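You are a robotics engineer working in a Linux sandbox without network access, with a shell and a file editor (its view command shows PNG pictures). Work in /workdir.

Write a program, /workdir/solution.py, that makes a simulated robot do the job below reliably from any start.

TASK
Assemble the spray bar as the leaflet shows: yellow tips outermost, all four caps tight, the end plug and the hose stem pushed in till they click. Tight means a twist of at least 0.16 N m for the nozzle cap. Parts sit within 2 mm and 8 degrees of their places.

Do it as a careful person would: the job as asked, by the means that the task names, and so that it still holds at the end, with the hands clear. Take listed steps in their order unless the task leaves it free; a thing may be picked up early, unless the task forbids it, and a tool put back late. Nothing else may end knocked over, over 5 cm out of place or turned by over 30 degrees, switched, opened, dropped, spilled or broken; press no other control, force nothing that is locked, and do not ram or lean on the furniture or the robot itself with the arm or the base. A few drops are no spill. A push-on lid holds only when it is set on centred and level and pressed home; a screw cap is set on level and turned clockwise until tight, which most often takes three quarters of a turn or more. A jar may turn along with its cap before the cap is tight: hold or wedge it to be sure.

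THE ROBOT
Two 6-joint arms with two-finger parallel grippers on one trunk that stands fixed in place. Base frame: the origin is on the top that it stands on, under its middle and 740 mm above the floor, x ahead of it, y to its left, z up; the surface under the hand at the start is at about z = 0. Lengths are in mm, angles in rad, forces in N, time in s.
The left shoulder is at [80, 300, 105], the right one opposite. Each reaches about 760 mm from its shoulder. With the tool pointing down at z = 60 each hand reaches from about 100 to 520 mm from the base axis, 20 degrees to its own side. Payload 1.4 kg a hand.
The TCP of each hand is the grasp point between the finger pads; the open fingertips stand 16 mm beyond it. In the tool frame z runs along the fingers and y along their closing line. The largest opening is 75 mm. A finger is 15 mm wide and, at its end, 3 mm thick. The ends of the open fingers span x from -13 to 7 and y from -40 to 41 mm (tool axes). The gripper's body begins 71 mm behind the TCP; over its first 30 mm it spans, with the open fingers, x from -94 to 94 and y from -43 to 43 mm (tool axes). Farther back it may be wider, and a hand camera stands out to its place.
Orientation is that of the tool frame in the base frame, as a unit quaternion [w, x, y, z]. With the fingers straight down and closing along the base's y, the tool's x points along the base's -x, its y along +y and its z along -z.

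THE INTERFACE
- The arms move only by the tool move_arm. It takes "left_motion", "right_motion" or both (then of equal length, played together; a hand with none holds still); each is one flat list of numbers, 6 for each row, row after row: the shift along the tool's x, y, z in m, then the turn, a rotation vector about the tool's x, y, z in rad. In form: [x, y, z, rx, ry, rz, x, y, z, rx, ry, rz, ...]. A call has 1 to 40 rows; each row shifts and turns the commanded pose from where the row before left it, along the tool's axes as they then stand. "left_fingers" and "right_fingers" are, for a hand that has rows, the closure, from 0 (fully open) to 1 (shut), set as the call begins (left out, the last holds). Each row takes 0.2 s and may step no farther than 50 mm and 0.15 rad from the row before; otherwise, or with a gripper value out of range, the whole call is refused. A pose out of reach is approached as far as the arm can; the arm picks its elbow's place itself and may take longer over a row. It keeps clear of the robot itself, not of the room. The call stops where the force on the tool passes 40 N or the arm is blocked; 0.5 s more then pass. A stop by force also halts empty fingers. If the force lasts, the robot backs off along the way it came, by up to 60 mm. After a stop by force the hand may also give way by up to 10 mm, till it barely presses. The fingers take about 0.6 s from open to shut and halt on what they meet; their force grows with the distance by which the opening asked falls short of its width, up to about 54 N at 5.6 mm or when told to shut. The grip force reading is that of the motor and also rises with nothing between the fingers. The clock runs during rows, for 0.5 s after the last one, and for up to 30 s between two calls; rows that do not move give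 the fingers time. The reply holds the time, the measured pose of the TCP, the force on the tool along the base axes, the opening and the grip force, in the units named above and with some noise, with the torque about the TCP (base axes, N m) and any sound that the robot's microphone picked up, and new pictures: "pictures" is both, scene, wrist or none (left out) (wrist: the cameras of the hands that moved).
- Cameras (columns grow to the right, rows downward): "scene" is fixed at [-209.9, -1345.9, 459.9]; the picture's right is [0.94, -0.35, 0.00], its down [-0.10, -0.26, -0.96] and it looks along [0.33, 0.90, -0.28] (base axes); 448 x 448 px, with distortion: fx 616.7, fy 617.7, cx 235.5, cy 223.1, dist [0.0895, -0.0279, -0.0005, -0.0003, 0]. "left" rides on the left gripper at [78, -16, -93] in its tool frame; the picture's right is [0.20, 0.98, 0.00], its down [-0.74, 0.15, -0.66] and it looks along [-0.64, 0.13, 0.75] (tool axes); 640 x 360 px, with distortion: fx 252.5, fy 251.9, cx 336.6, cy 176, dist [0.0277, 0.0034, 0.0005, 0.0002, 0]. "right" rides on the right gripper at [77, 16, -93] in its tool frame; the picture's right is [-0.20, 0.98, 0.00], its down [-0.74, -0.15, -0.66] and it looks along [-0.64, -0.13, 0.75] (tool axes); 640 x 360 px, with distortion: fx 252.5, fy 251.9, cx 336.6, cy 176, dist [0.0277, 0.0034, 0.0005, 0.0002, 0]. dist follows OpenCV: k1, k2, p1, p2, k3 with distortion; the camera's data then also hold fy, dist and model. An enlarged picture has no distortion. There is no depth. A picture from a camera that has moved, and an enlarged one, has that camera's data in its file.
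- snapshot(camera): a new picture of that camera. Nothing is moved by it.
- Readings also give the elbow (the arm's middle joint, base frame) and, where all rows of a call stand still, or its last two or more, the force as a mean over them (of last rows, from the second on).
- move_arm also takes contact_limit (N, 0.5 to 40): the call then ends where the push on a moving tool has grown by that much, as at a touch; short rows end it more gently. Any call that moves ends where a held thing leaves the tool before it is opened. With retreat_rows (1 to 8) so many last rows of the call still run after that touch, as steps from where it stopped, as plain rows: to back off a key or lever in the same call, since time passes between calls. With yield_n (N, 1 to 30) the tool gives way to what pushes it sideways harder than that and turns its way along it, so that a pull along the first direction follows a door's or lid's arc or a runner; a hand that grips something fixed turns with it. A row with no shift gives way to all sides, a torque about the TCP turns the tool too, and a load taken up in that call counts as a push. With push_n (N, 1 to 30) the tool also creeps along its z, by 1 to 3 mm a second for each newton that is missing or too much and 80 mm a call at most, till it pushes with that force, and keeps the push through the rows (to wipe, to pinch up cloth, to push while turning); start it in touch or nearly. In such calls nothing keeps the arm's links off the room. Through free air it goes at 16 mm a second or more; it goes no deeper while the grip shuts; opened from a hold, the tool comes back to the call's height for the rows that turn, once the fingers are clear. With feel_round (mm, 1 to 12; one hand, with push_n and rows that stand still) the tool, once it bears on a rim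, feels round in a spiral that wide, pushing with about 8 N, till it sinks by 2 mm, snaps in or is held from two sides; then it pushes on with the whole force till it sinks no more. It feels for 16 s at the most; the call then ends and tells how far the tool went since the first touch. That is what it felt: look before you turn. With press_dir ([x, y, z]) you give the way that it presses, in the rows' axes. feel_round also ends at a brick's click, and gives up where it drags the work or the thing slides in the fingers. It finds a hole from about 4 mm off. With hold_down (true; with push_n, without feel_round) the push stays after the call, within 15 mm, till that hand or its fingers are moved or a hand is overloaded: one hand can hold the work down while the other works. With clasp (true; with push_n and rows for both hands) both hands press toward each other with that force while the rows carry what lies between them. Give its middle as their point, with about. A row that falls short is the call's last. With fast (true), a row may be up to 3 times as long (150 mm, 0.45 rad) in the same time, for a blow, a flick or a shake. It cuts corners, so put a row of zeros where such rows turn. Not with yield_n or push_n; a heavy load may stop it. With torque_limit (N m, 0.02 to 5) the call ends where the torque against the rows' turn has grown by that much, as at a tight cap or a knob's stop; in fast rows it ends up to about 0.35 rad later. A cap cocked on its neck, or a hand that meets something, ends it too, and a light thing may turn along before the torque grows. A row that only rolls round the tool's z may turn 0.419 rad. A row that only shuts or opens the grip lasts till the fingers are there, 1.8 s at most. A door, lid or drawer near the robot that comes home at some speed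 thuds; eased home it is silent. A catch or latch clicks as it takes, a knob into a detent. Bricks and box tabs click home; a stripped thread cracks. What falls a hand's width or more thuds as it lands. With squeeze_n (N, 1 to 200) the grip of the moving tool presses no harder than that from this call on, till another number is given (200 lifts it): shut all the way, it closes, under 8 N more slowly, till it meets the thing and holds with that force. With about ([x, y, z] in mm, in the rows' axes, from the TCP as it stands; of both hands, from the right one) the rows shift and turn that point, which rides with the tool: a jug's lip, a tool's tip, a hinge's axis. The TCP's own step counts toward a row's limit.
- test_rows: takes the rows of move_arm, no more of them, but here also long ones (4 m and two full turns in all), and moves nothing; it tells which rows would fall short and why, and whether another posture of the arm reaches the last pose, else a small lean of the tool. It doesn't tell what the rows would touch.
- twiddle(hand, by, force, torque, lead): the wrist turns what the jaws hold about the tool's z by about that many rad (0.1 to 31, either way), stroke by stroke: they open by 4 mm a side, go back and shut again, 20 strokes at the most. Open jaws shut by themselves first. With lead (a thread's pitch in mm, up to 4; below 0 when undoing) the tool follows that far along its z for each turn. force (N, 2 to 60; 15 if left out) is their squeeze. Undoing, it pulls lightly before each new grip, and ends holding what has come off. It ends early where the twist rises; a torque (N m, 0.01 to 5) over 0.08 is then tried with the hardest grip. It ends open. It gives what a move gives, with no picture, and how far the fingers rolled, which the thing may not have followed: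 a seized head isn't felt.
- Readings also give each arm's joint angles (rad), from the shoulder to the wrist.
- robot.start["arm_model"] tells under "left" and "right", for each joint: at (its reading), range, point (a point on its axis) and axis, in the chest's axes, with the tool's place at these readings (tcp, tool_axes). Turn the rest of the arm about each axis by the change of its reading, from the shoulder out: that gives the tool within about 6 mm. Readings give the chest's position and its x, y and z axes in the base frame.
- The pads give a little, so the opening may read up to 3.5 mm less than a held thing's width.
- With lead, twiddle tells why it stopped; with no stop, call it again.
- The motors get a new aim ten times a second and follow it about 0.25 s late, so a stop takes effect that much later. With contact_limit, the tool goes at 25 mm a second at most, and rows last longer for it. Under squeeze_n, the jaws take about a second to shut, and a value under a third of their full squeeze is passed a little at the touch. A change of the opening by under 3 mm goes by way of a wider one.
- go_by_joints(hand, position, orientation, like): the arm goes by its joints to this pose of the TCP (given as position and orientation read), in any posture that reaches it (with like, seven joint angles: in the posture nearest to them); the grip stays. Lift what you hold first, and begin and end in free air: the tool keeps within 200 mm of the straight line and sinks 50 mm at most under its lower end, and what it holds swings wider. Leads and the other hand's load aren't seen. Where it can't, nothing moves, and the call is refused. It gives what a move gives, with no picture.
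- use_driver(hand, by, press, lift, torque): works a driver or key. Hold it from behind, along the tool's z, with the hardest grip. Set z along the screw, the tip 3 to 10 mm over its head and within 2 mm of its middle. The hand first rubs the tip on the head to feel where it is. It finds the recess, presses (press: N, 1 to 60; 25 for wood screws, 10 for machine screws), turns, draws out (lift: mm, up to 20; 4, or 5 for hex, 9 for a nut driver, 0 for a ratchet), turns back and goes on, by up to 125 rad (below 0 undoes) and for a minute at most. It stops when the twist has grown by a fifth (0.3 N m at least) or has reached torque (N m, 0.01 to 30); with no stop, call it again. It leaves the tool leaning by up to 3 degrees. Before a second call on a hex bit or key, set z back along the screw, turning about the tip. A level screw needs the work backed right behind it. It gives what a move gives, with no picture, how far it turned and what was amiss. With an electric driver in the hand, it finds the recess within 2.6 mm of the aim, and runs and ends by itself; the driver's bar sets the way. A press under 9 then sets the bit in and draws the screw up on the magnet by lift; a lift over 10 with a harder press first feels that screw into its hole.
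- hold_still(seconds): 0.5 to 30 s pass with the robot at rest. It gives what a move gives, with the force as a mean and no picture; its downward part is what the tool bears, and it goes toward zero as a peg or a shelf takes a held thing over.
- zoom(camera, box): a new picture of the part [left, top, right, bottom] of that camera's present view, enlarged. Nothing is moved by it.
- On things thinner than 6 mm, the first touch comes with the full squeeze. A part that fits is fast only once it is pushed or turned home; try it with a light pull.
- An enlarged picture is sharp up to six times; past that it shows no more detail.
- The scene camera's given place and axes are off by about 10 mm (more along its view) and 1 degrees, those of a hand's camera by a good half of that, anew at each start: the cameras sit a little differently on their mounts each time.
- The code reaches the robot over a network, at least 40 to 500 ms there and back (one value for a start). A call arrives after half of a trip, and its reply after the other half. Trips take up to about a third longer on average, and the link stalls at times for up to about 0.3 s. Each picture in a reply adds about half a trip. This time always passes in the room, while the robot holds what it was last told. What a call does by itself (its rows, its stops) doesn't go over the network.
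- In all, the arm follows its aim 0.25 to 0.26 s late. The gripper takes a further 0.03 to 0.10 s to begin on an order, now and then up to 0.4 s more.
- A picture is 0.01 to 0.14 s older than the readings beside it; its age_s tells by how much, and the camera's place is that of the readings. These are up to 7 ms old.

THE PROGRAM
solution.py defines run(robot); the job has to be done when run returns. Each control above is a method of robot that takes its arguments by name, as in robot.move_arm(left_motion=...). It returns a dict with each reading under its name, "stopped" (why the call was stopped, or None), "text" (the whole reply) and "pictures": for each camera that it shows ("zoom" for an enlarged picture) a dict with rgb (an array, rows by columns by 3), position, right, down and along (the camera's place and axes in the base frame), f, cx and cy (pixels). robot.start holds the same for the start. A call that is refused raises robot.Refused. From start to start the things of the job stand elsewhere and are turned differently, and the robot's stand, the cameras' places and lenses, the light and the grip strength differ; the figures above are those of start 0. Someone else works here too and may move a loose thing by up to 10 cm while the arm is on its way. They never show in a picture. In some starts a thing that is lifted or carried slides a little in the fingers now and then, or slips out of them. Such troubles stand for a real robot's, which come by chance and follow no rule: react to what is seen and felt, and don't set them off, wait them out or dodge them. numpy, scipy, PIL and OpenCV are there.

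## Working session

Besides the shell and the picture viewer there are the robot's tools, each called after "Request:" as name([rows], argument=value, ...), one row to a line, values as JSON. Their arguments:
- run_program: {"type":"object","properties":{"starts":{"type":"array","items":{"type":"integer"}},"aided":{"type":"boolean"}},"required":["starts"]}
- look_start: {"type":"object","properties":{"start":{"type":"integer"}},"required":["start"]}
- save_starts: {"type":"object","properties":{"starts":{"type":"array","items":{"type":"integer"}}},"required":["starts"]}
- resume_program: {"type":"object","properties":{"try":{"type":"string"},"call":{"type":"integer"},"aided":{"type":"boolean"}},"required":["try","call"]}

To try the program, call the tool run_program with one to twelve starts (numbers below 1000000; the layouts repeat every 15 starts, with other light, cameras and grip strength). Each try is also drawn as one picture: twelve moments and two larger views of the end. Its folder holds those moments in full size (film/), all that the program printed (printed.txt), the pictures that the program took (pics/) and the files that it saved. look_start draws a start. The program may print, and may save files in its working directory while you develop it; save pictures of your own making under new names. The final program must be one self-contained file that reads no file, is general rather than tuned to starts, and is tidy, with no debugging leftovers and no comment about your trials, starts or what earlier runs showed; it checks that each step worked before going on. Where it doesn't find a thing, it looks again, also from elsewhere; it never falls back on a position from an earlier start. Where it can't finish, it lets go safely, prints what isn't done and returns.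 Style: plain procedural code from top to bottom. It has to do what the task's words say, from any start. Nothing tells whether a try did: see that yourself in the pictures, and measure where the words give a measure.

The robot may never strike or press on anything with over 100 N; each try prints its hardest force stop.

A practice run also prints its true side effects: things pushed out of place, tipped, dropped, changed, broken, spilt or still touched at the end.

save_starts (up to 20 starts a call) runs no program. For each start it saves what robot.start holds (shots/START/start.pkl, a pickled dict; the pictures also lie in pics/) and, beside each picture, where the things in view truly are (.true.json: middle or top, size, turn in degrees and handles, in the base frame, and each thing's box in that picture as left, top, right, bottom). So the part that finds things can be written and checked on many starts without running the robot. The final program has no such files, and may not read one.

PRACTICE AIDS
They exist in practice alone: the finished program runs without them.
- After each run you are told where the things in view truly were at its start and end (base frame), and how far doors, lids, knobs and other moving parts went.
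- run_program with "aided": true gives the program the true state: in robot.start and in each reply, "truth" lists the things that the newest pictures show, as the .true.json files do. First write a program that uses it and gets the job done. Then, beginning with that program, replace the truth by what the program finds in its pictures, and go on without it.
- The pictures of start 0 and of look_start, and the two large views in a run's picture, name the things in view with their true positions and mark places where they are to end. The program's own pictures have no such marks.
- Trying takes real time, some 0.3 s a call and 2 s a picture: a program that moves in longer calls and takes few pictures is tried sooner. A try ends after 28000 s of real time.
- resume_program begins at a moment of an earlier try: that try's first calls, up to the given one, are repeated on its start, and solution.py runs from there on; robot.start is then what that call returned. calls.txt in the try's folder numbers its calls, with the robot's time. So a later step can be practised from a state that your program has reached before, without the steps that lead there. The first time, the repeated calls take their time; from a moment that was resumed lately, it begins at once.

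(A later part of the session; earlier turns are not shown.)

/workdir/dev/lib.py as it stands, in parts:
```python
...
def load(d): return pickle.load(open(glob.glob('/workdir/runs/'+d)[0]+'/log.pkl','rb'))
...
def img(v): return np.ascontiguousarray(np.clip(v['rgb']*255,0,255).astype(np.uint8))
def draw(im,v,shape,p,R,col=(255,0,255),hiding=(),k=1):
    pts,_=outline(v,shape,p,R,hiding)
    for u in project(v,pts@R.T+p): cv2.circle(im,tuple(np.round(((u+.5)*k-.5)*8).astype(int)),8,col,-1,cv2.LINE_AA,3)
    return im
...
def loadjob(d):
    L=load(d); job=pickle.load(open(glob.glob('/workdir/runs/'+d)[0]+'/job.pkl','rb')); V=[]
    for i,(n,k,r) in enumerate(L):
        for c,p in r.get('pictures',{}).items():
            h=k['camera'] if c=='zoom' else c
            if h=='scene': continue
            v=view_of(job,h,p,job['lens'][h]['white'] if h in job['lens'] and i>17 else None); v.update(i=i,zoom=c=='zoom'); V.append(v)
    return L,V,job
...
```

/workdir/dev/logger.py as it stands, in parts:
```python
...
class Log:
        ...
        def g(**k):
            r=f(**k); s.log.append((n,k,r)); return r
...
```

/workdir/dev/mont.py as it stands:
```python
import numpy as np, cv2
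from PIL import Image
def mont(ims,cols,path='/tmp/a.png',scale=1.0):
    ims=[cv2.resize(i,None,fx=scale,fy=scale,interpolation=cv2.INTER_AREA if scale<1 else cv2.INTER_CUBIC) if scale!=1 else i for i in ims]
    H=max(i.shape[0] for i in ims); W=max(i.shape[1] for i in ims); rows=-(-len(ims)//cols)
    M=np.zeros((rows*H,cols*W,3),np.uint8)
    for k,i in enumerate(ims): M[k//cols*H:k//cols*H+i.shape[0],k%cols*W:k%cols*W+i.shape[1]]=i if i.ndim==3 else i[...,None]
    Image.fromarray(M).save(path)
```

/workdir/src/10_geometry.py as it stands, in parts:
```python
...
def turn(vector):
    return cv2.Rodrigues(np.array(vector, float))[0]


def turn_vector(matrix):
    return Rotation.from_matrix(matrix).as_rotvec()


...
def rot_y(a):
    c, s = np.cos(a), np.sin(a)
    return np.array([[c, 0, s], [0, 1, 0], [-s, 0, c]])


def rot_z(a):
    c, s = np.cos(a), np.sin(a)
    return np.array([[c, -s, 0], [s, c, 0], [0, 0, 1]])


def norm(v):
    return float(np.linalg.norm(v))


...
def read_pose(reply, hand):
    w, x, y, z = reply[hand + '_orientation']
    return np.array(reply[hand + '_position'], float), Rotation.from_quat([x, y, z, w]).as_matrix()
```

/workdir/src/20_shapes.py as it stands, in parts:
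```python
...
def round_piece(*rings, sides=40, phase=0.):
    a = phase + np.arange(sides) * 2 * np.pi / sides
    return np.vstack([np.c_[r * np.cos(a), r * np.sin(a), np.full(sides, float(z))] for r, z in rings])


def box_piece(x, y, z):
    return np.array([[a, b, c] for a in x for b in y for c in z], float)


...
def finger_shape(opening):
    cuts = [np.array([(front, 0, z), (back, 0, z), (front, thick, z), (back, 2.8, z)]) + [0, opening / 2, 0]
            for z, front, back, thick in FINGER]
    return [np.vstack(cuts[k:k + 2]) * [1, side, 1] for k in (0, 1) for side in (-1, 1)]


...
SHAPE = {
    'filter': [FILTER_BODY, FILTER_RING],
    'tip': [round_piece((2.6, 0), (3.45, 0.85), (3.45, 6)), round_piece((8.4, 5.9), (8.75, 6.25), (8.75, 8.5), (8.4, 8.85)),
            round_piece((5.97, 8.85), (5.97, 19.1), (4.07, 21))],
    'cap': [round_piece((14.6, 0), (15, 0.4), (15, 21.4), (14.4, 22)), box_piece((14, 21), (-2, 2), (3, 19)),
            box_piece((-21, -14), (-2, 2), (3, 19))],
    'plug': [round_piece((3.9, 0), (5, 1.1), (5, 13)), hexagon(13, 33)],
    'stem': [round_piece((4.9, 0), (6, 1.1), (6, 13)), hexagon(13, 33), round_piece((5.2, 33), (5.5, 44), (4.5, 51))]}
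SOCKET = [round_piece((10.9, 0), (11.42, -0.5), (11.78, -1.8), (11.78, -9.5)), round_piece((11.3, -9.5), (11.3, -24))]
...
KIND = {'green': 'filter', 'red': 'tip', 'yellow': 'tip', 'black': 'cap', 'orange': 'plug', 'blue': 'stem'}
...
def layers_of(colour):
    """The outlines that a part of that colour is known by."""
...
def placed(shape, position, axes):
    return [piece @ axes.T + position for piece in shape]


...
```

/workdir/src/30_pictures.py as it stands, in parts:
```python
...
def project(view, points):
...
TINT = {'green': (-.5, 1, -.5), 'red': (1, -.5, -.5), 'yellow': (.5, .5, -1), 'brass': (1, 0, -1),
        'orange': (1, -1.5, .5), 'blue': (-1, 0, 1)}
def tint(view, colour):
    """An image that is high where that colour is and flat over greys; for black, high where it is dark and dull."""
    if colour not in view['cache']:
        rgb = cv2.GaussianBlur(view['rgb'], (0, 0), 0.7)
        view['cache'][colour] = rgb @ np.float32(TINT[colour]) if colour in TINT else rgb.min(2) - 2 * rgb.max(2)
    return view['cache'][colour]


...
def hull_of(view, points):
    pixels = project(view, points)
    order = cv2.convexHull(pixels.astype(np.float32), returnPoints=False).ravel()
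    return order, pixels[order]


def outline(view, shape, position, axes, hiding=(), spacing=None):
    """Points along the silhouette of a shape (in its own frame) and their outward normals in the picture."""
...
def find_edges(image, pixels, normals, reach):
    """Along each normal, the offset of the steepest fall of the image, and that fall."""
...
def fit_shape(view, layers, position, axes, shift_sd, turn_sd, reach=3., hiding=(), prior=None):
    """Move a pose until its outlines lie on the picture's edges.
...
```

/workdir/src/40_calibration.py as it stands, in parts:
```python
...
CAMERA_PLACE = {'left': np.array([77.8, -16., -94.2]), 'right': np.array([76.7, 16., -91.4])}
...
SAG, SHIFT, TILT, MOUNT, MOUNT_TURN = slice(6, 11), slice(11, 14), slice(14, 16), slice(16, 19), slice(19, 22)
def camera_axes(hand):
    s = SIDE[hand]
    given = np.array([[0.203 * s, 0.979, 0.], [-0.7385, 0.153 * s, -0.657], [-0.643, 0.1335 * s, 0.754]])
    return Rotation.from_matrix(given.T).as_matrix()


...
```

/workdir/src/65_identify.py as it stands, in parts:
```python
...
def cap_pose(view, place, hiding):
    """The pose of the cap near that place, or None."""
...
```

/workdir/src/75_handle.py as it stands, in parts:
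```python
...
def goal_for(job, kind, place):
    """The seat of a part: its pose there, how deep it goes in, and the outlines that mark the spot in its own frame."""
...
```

View /tmp/a.png

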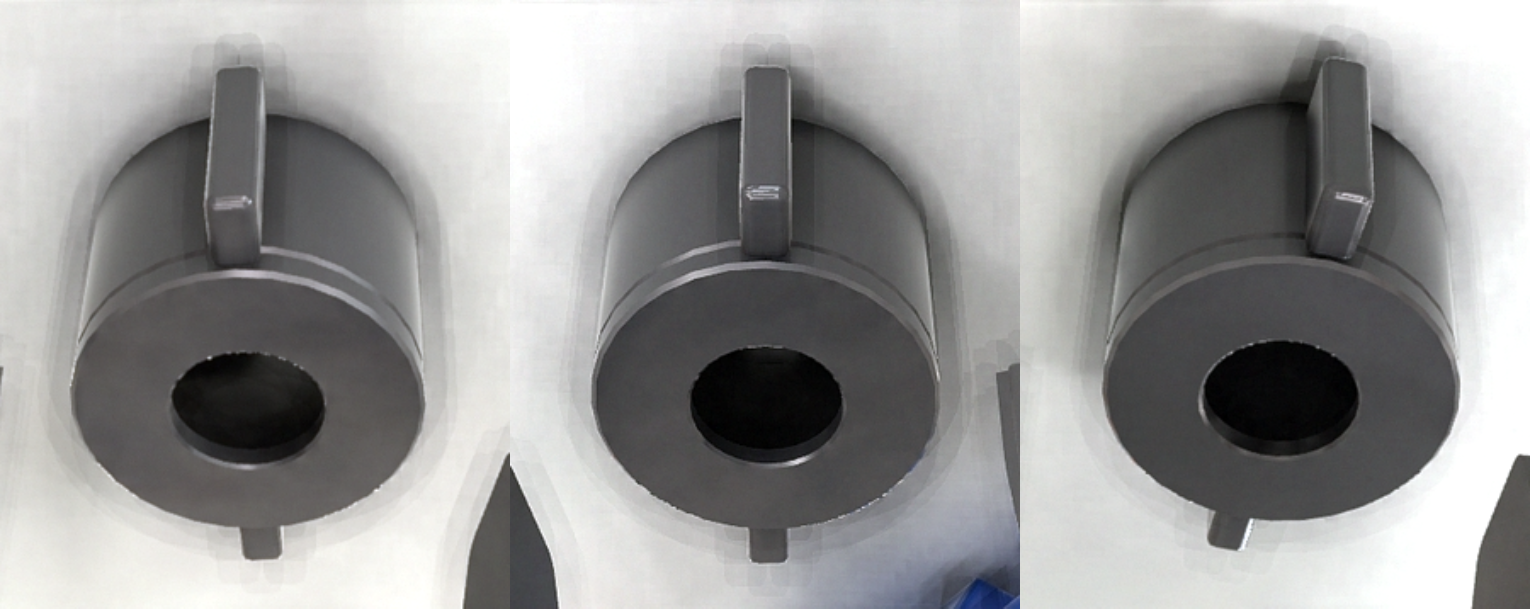

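```bash
cd /workdir; python - <<'E'
s=open('src/20_shapes.py').read()
s=s.replace("""    'cap': [round_piece((14.6, 0), (15, 0.4), (15, 21.4), (14.4, 22)), box_piece((14, 21), (-2, 2), (3, 19)),
            box_piece((-21, -14), (-2, 2), (3, 19))],""","""    'cap': [round_piece((14.7, 0), (14.8, 0.3), (14.85, 21.9)), box_piece((14, 20.8), (-1.85, 1.85), (2.4, 20.9)),
            box_piece((-20.8, -14), (-1.85, 1.85), (2.4, 20.9))],""")
s=s.replace("round_piece((5.2, 33), (5.5, 44), (4.5, 51))","round_piece((5.1, 33), (5.6, 46), (4.6, 51))").replace("round_piece((4.9, 0), (6, 1.1), (6, 13))","round_piece((4.75, 0), (5.92, 1.2), (5.92, 13))")
open('src/20_shapes.py','w').write(s)
E
cat > /tmp/a.py <<'E'
exec(open('dev/lib.py').read())
out=[]
for d,ci,cp in (('011_start10',(66,68,70,72),(427,209.5,11)),('011_start4',(58,60,62,64),(382,-295,11)),('011_start6',(58,60,62,64),(415,237,11))):
    L,V,job=loadjob(d)
    for v in [v for v in V if v['i'] in ci[:3] and v['zoom']]:
        f=cap_pose(v,np.array(cp),()); print(f['position'],round(f['match'],2),end=' | ')
    print()
    for i in {'011_start10':(134,168),'011_start4':(131,159),'011_start6':(130,162)}[d]:
        v=[v for v in V if v['i']==i][0]; g=goal_for(job,'plug','orange' if i<150 else 'blue')
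        u=project(v,g['position']+10*g['axes'][:,2]).astype(int); im=np.pad(img(v),((80,80),(80,80),(0,0)))
        out.append(cv2.resize(im[u[1]:u[1]+160,u[0]:u[0]+160],None,fx=3,fy=3,interpolation=cv2.INTER_CUBIC))
L,V,job=loadjob('009_start7'); print([(v['i'],v['zoom']) for v in V if v['i']>20])
mont(out,3)
E
time python /tmp/a.py
```

```text
[426.93 209.51  -1.05] 0.89 | [426.77 209.39  -1.23] 0.9 | [426.78 209.63  -0.93] 0.92 | 
[ 382.3  -294.13   -0.94] 0.89 | [ 382.08 -294.66   -0.88] 0.92 | [ 381.89 -294.42   -1.02] 0.95 | 
[415.43 235.62  -0.07] 0.93 | [414.5  238.42  -0.53] 0.88 | [414.92 238.16  -0.23] 0.88 | 
[(21, False), (22, True), (24, False), (25, True), (27, False), (28, True), (30, False), (31, True), (33, False), (34, True), (36, False), (37, True), (39, False), (40, True), (41, False), (42, True), (44, False), (45, True), (47, False), (48, True), (58, True), (60, True), (62, True), (64, True), (66, True), (68, True), (70, True), (72, True), (74, True), (76, True), (78, True), (80, True), (82, True), (84, True), (86, True), (88, True), (92, False), (93, True), (95, False), (96, True), (98, False), (99, True), (101, False), (102, True), (104, False), (105, True), (107, False), (108, True), (110, False), (111, True), (113, False), (114, True)]
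real	0m7.528s
user	0m6.823s
sys	0m0.851s
```

View /tmp/a.png

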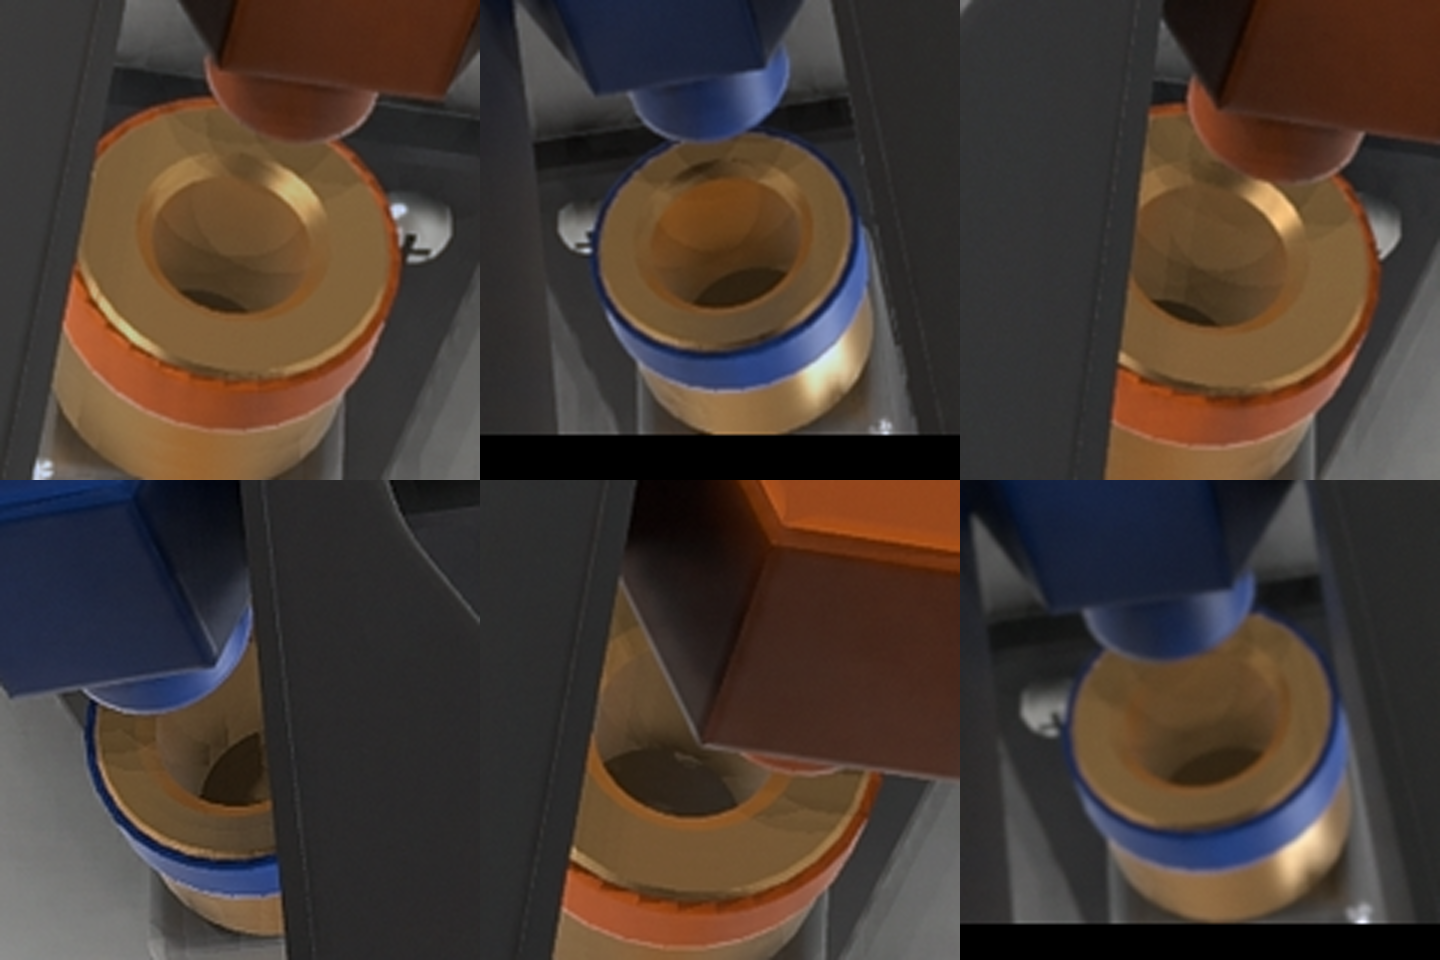

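```bash
cd /workdir; cat > /tmp/a.py <<'E'
exec(open('dev/lib.py').read())
from scipy.optimize import least_squares
TINT['not orange']=(-1,1.5,-.5); TINT['not blue']=(1,0,-1)
out=[]
for d,idx in (('011_start10',(153,185)),('011_start4',(146,178)),('011_start6',(149,177))):
    L,V,job=loadjob(d)
    for i,col in zip(idx,('orange','blue')):
        v=[v for v in V if v['i']==i][0]; kind=KIND[col]; g=goal_for(job,kind,col); out_=g['axes'][:,2]
        best=None
        for sp in np.arange(0,np.pi/3,0.15):
            f=fit_shape(v,[(SHAPE[kind][1:],col,16,60)],g['position']+1.5*out_,g['axes']@rot_z(sp),4.,(0.01,0.01,0.2),5.)
            if best is None or f['match']>best['match']: best=f
        f=best; P=f['position']; A=f['axes']; hid=placed(SHAPE[kind][1:],P,A)
        p=np.array([11.2,12,7.])
        for it in range(4):
            sh=[round_piece((p[0],p[1]),(p[0],p[2]))]
            pt,nr=outline(v,sh,P,A,hid); sc=v['f'][0]/((P-v['place'])@v['axes'][:,2]); u=project(v,pt@A.T+P); of,fl=find_edges(tint(v,col),u,nr,max(2.5*.6**it,.6)*sc); k=fl>.3*np.percentile(fl,70); E=(u+nr*of[:,None])[k]
            def res(x):
                h=hull_of(v,round_piece((x[0],x[1]),(x[0],x[2]))@A.T+P)[1]; e=np.roll(h,-1,0)-h; l=np.linalg.norm(e,axis=1,keepdims=True); nn=np.c_[e[:,1],-e[:,0]]/l
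                return np.r_[(E@nn.T-(h*nn).sum(1)).max(1)/sc/.1,(x[1]-x[2]-5)/.01]
            p=least_squares(res,p,loss='soft_l1').x
        print(col,round(f['match'],2),P-g['position'],p)
        im=img(v); draw(im,v,SHAPE[kind][1:],P,A); draw(im,v,[round_piece((p[0],p[1]),(p[0],p[2]))],P,A,(0,255,0),hid); out.append(im[:,160:480])
mont(out,3,scale=1.5)
E
time python /tmp/a.py
```

```text
orange 1.0 [-0.49 -0.52  0.55] [11.21 12.14  7.14]
blue 0.94 [ 0.27 -1.81  0.38] [11.23 10.01  5.01]
orange 1.0 [0.37 0.04 0.75] [11.25 10.    5.  ]
blue 0.97 [-0.07 -3.48  0.57] [11.11  8.51  3.51]
orange 1.0 [-1.96  1.61  1.02] [11.23  9.92  4.92]
blue 0.94 [ 0.28 -1.81  0.5 ] [11.29 10.13  5.13]
real	0m6.601s
user	0m5.804s
sys	0m0.979s
```

View /tmp/a.png

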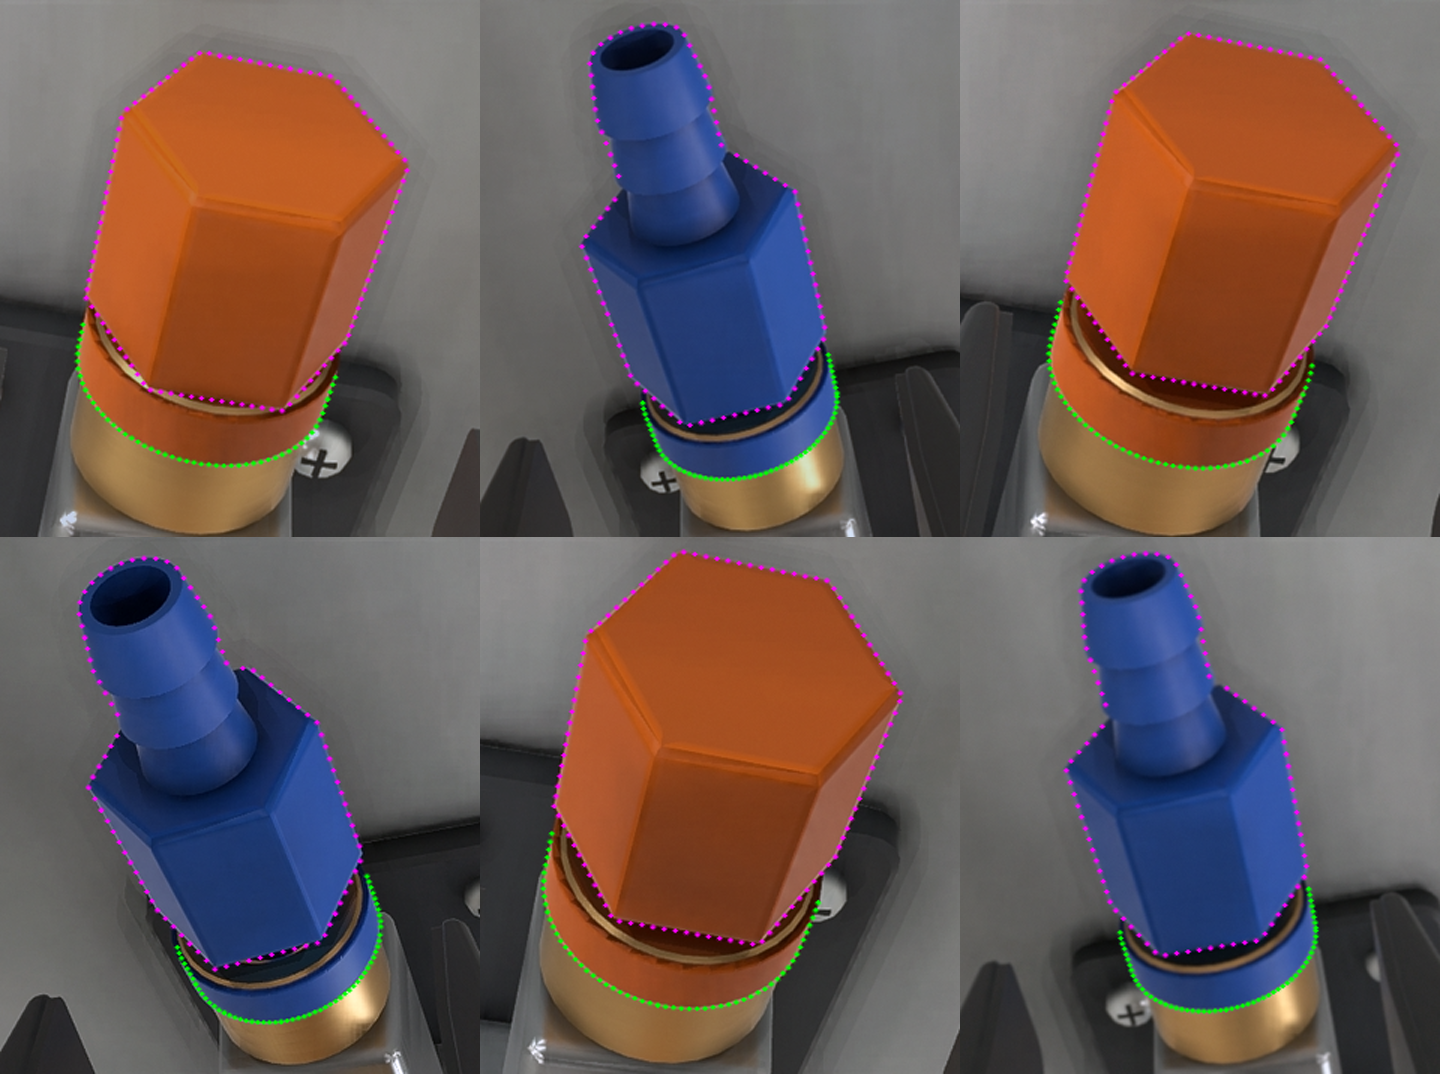

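```bash
cd /workdir; cat > /tmp/a.py <<'E'
exec(open('dev/lib.py').read())
L,V,job=loadjob('011_start7'); part=job['held']['right']; print(part['in hand'][0])
for i in range(43,49): print(i,L[i][0],L[i][2].get('right_width'),L[i][2].get('right_position'),L[i][2].get('stopped'),[t for t in L[i][2].get('truth',[]) if t['name']=='spray tip' and abs(t['centre'][0]-310)<50 and t['centre'][1]<0])
v=[v for v in V if v['i']==48][0]; h='right'; e=job['errors'][h]
own=dict(v,place=CAMERA_PLACE[h]+e[MOUNT],axes=turn(e[MOUNT_TURN])@camera_axes(h))
P,A=part['in hand']; res=[]
t=time.time()
for dx in (-6,0,6):
  for dz in (-6,0,6):
    for a in (-.4,0,.4):
        B=rot_y(a)@A; Q=P+15*A[:,2]-15*B[:,2]+[dx,0,dz]
        f=fit_shape(own,layers_of('red'),Q,B,(4,1,4),(0.01,0.2,0.1),5.,finger_shape(10.8)); res.append((f['match'],f['seen'],f['position']+15*f['axes'][:,2]-P-15*A[:,2],np.degrees(turn_vector(A.T@f['axes'])),f))
print(time.time()-t)
res.sort(key=lambda r:-r[0]*r[1])
for r in res[:8]: print(r[:4])
f=res[0][4]; a=draw(img(own),own,SHAPE['tip'],f['position'],f['axes'])
v2=[v for v in V if v['i']==44][0]
mont([img(v2),a],2,scale=1.25)
E
time python /tmp/a.py
```

```text
[ 8.6   0.03 27.59]
43 move_arm 24.5 [286.9, -109.0, 32.4] None [{'name': 'spray tip', 'centre': [293.0, -123.0, 11.0], 'size': [18.0, 18.0, 21.0], 'yaw': -55.0, 'tilt': 0, 'foot_top_z': [0.0, 21.0]}]
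44 zoom None None None [{'name': 'spray tip', 'centre': [293.0, -123.0, 11.0], 'size': [18.0, 18.0, 21.0], 'yaw': -55.0, 'tilt': 0, 'foot_top_z': [0.0, 21.0]}]
45 move_arm 10.8 [286.6, -110.0, 30.0] None [{'name': 'spray tip', 'centre': [294.0, -122.0, 11.0], 'size': [18.0, 18.0, 21.0], 'yaw': -55.0, 'tilt': 0, 'foot_top_z': [0.0, 21.0]}]
46 move_arm 10.8 [285.9, -111.5, 72.4] None [{'name': 'spray tip', 'centre': [293.0, -123.0, 53.0], 'size': [18.0, 18.0, 21.0], 'yaw': -55.0, 'tilt': 0, 'foot_top_z': [42.0, 64.0]}]
47 move_arm 10.8 [340.9, -176.3, 141.6] None [{'name': 'spray tip', 'centre': [342.0, -178.0, 121.0], 'size': [18.0, 18.0, 21.0], 'yaw': 50.0, 'tilt': 2, 'foot_top_z': [110.0, 132.0]}]
48 zoom None None None [{'name': 'spray tip', 'centre': [342.0, -178.0, 121.0], 'size': [18.0, 18.0, 21.0], 'yaw': 50.0, 'tilt': 1, 'foot_top_z': [110.0, 132.0]}]
0.8893861770629883
(0.9387755102040817, np.float64(29.474318970338068), array([-3.01,  0.45, -1.02]), array([ 0.04, -0.67, -1.45]))
(0.9361702127659575, np.float64(29.14600908142574), array([-2.95,  0.44, -1.14]), array([ 0.25, -0.62, -2.09]))
(0.9361702127659575, np.float64(29.074015112795212), array([-2.97,  0.44, -1.1 ]), array([ 0.11, -0.57, -1.74]))
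(0.9375, np.float64(28.88360652367224), array([-2.91,  0.46, -1.2 ]), array([ 0.13, -0.58, -2.  ]))
(0.9375, np.float64(27.999515540365117), array([-2.92,  0.45, -1.18]), array([ 0.12, -0.6 ,  4.3 ]))
(0.9375, np.float64(27.769491132566284), array([-2.87,  0.48, -1.28]), array([-0.03, -0.54, -1.89]))
(0.9375, np.float64(27.24460481659106), array([-2.91,  0.46, -1.21]), array([ 0.11, -0.61,  4.38]))
(0.9375, np.float64(27.189168880056766), array([-2.92,  0.47, -1.19]), array([-0.08, -0.63,  2.65]))
real	0m2.563s
user	0m2.567s
sys	0m0.200s
```

View /tmp/a.png

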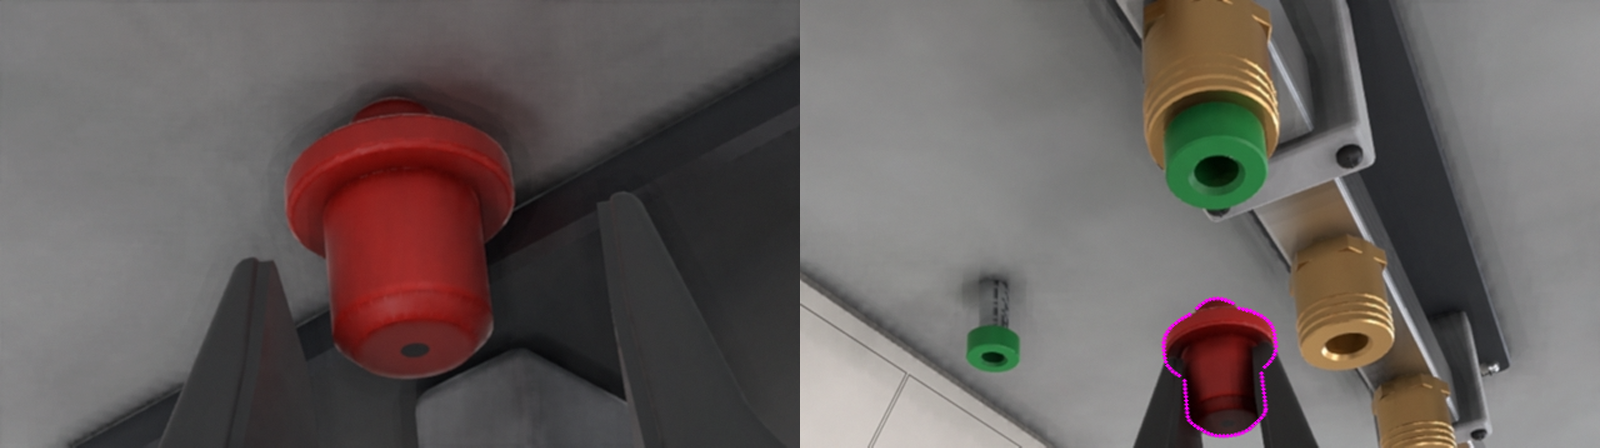

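```bash
cd /workdir; cat > /tmp/a.py <<'E'
exec(open('dev/lib.py').read())
for d in ('011_start10','011_start4','011_start6','011_start7'):
    L=load(d); A=[];B=[]
    for i in range(21,len(L)-2):
        n,k,r=L[i]
        if n=='move_arm' and L[i+1][0]=='zoom':
            h=L[i+1][1]['camera']; p=L[i+1][2]['pictures']['zoom']; P,R=read_pose(r,h)
            G=Rotation.from_matrix(np.array([p['right'],p['down'],p['along']],float).T).as_matrix()@camera_axes(h).T
            dz=np.array(p['position'])-G@CAMERA_PLACE[h]-P
            A.append(norm(dz))
            n2,k2,r2=L[i+2]
            if n2=='move_arm' and h+'_motion' in k2 and not any(k2[h+'_motion']):
                B.append((i,'lim' if 'contact_limit' in k else '',dz.round(1),(read_pose(r2,h)[0]-P).round(1),r2[h+'_width']))
    print(d,np.percentile(A,[50,75,90,100]))
    for b in B: print('  ',*b)
E
time python /tmp/a.py
```

```text
011_start10 [0.58 0.9  1.48 1.73]
   29 lim [ 0.1  0.3 -0.1] [-0.1  0.4 -1.7] 16.0
   51 lim [0.3 0.4 0.4] [ 0.   0.  -1.8] 10.4
   71 lim [ 0.3  0.8 -0. ] [ 0.  -0.1 -2.1] 28.7
   88  [-0.7  0.4  0.5] [-0.6  0.3 -0.1] 57.9
   91  [0.1 1.2 0. ] [ 0.9 -0.1  0. ] 28.6
   96  [-0.8  0.5  0.3] [-0.9  0.5 -0.1] 57.7
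   99  [ 0.   0.8 -0.1] [ 2.3 -1.5 -0.9] 28.3
   104  [-0.3  0.6  0.4] [-2.7  1.9  0.2] 58.5
   107  [ 0.4  0.8 -0.2] [-0.7  0.5  0.3] 28.1
   112  [-0.8 -0.2  0. ] [-2.   1.1 -0.2] 58.1
   115  [ 0.   0.7 -0.5] [ 1.2 -0.2 -0.1] 28.6
   118  [0.3 0.4 0.2] [-1.5 -2.8  0.2] 40.6
   129 lim [-0.2  0.3  0.1] [-1.2 -0.5 -2.1] 21.9
   163 lim [-0.9 -1.2 -0.1] [-0.4 -0.8 -0.5] 22.0
011_start4 [1.17 1.32 1.53 1.7 ]
   25 lim [-0.2 -1.1  0.4] [ 0.2 -0.1  0.1] 16.6
   43 lim [-0.2  1.1  0.5] [-0.3 -0.5 -1.4] 10.8
   63 lim [-0.5  0.9  0.1] [-0.5 -0.3 -1.4] 28.8
   82  [0.2 1.3 0.4] [-2.3 -0.7 -0.5] 57.4
   85  [ 0.3 -1.4  0.6] [0.8 0.2 0.1] 28.4
   90  [0.3 1.1 0.4] [-2.6 -1.2  0.9] 57.3
   93  [-0.1 -0.8  0.3] [ 1.   0.9 -0.2] 28.5
   98  [0.2 1.5 0.4] [-2.8 -0.4  0.1] 58.6
   101  [ 0.2 -1.2  0.4] [1.5 0.9 0.7] 28.5
   106  [0.2 1.2 0.2] [-1.4 -0.8  0. ] 58.5
   109  [-0.1 -1.2  0.3] [ 3.4  2.7 -0.2] 26.2
   114  [-1.5  0.2  0.1] [-3.3 -1.9 -0.6] 39.9
   126 lim [-0.7 -0.3 -0.4] [ 0.   0.3 -2. ] 22.3
   154 lim [ 0.2 -1.4 -0. ] [-0.5  0.7 -1.6] 21.9
011_start6 [0.95 1.18 1.4  1.61]
   25 lim [0.7 0.2 0.1] [ 0.  -0.2 -0.5] 16.5
   45 lim [0.9 0.5 0.2] [ 0.   0.  -1.4] 10.6
   63 lim [ 0.6  1.  -0.1] [-0.2 -0.8 -1.2] 29.2
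   84  [-0.   0.5  0.3] [-0.2 -0.4  0.5] 58.1
   87  [ 1.1  0.7 -0.3] [-1.3  1.3  0.3] 29.4
   92  [-0.1  0.7  0.4] [ 0.1 -0.1  0. ] 58.1
   95  [ 0.8  0.7 -0.1] [-1.5  1.5 -0.7] 29.6
   100  [0.  0.5 0.3] [0.6 1.  0. ] 58.1
   103  [ 1.1  1.2 -0.4] [-2.5  2.7 -0.4] 29.1
   108  [-0.   0.3 -0.2] [ 0.6 -0.2  0.1] 58.2
   111  [1.  0.6 0.3] [-0.1  0.9  0.6] 29.4
   114  [ 0.9  0.3 -0.5] [0.1 0.1 0. ] 40.4
   125 lim [0.3 0.1 0.4] [-0.2 -0.5 -3.4] 21.9
   157 lim [ 0.3 -1.5 -0.3] [-0.3 -0.3 -1.3] 21.9
011_start7 [1.26 1.33 1.61 1.64]
   25 lim [ 1.  -1.1 -0.6] [ 0.3 -0.5 -1.4] 16.6
   43 lim [-0.7  0.9 -0.4] [-0.3 -1.  -2.4] 10.8
real	0m1.188s
user	0m1.045s
sys	0m0.346s
```

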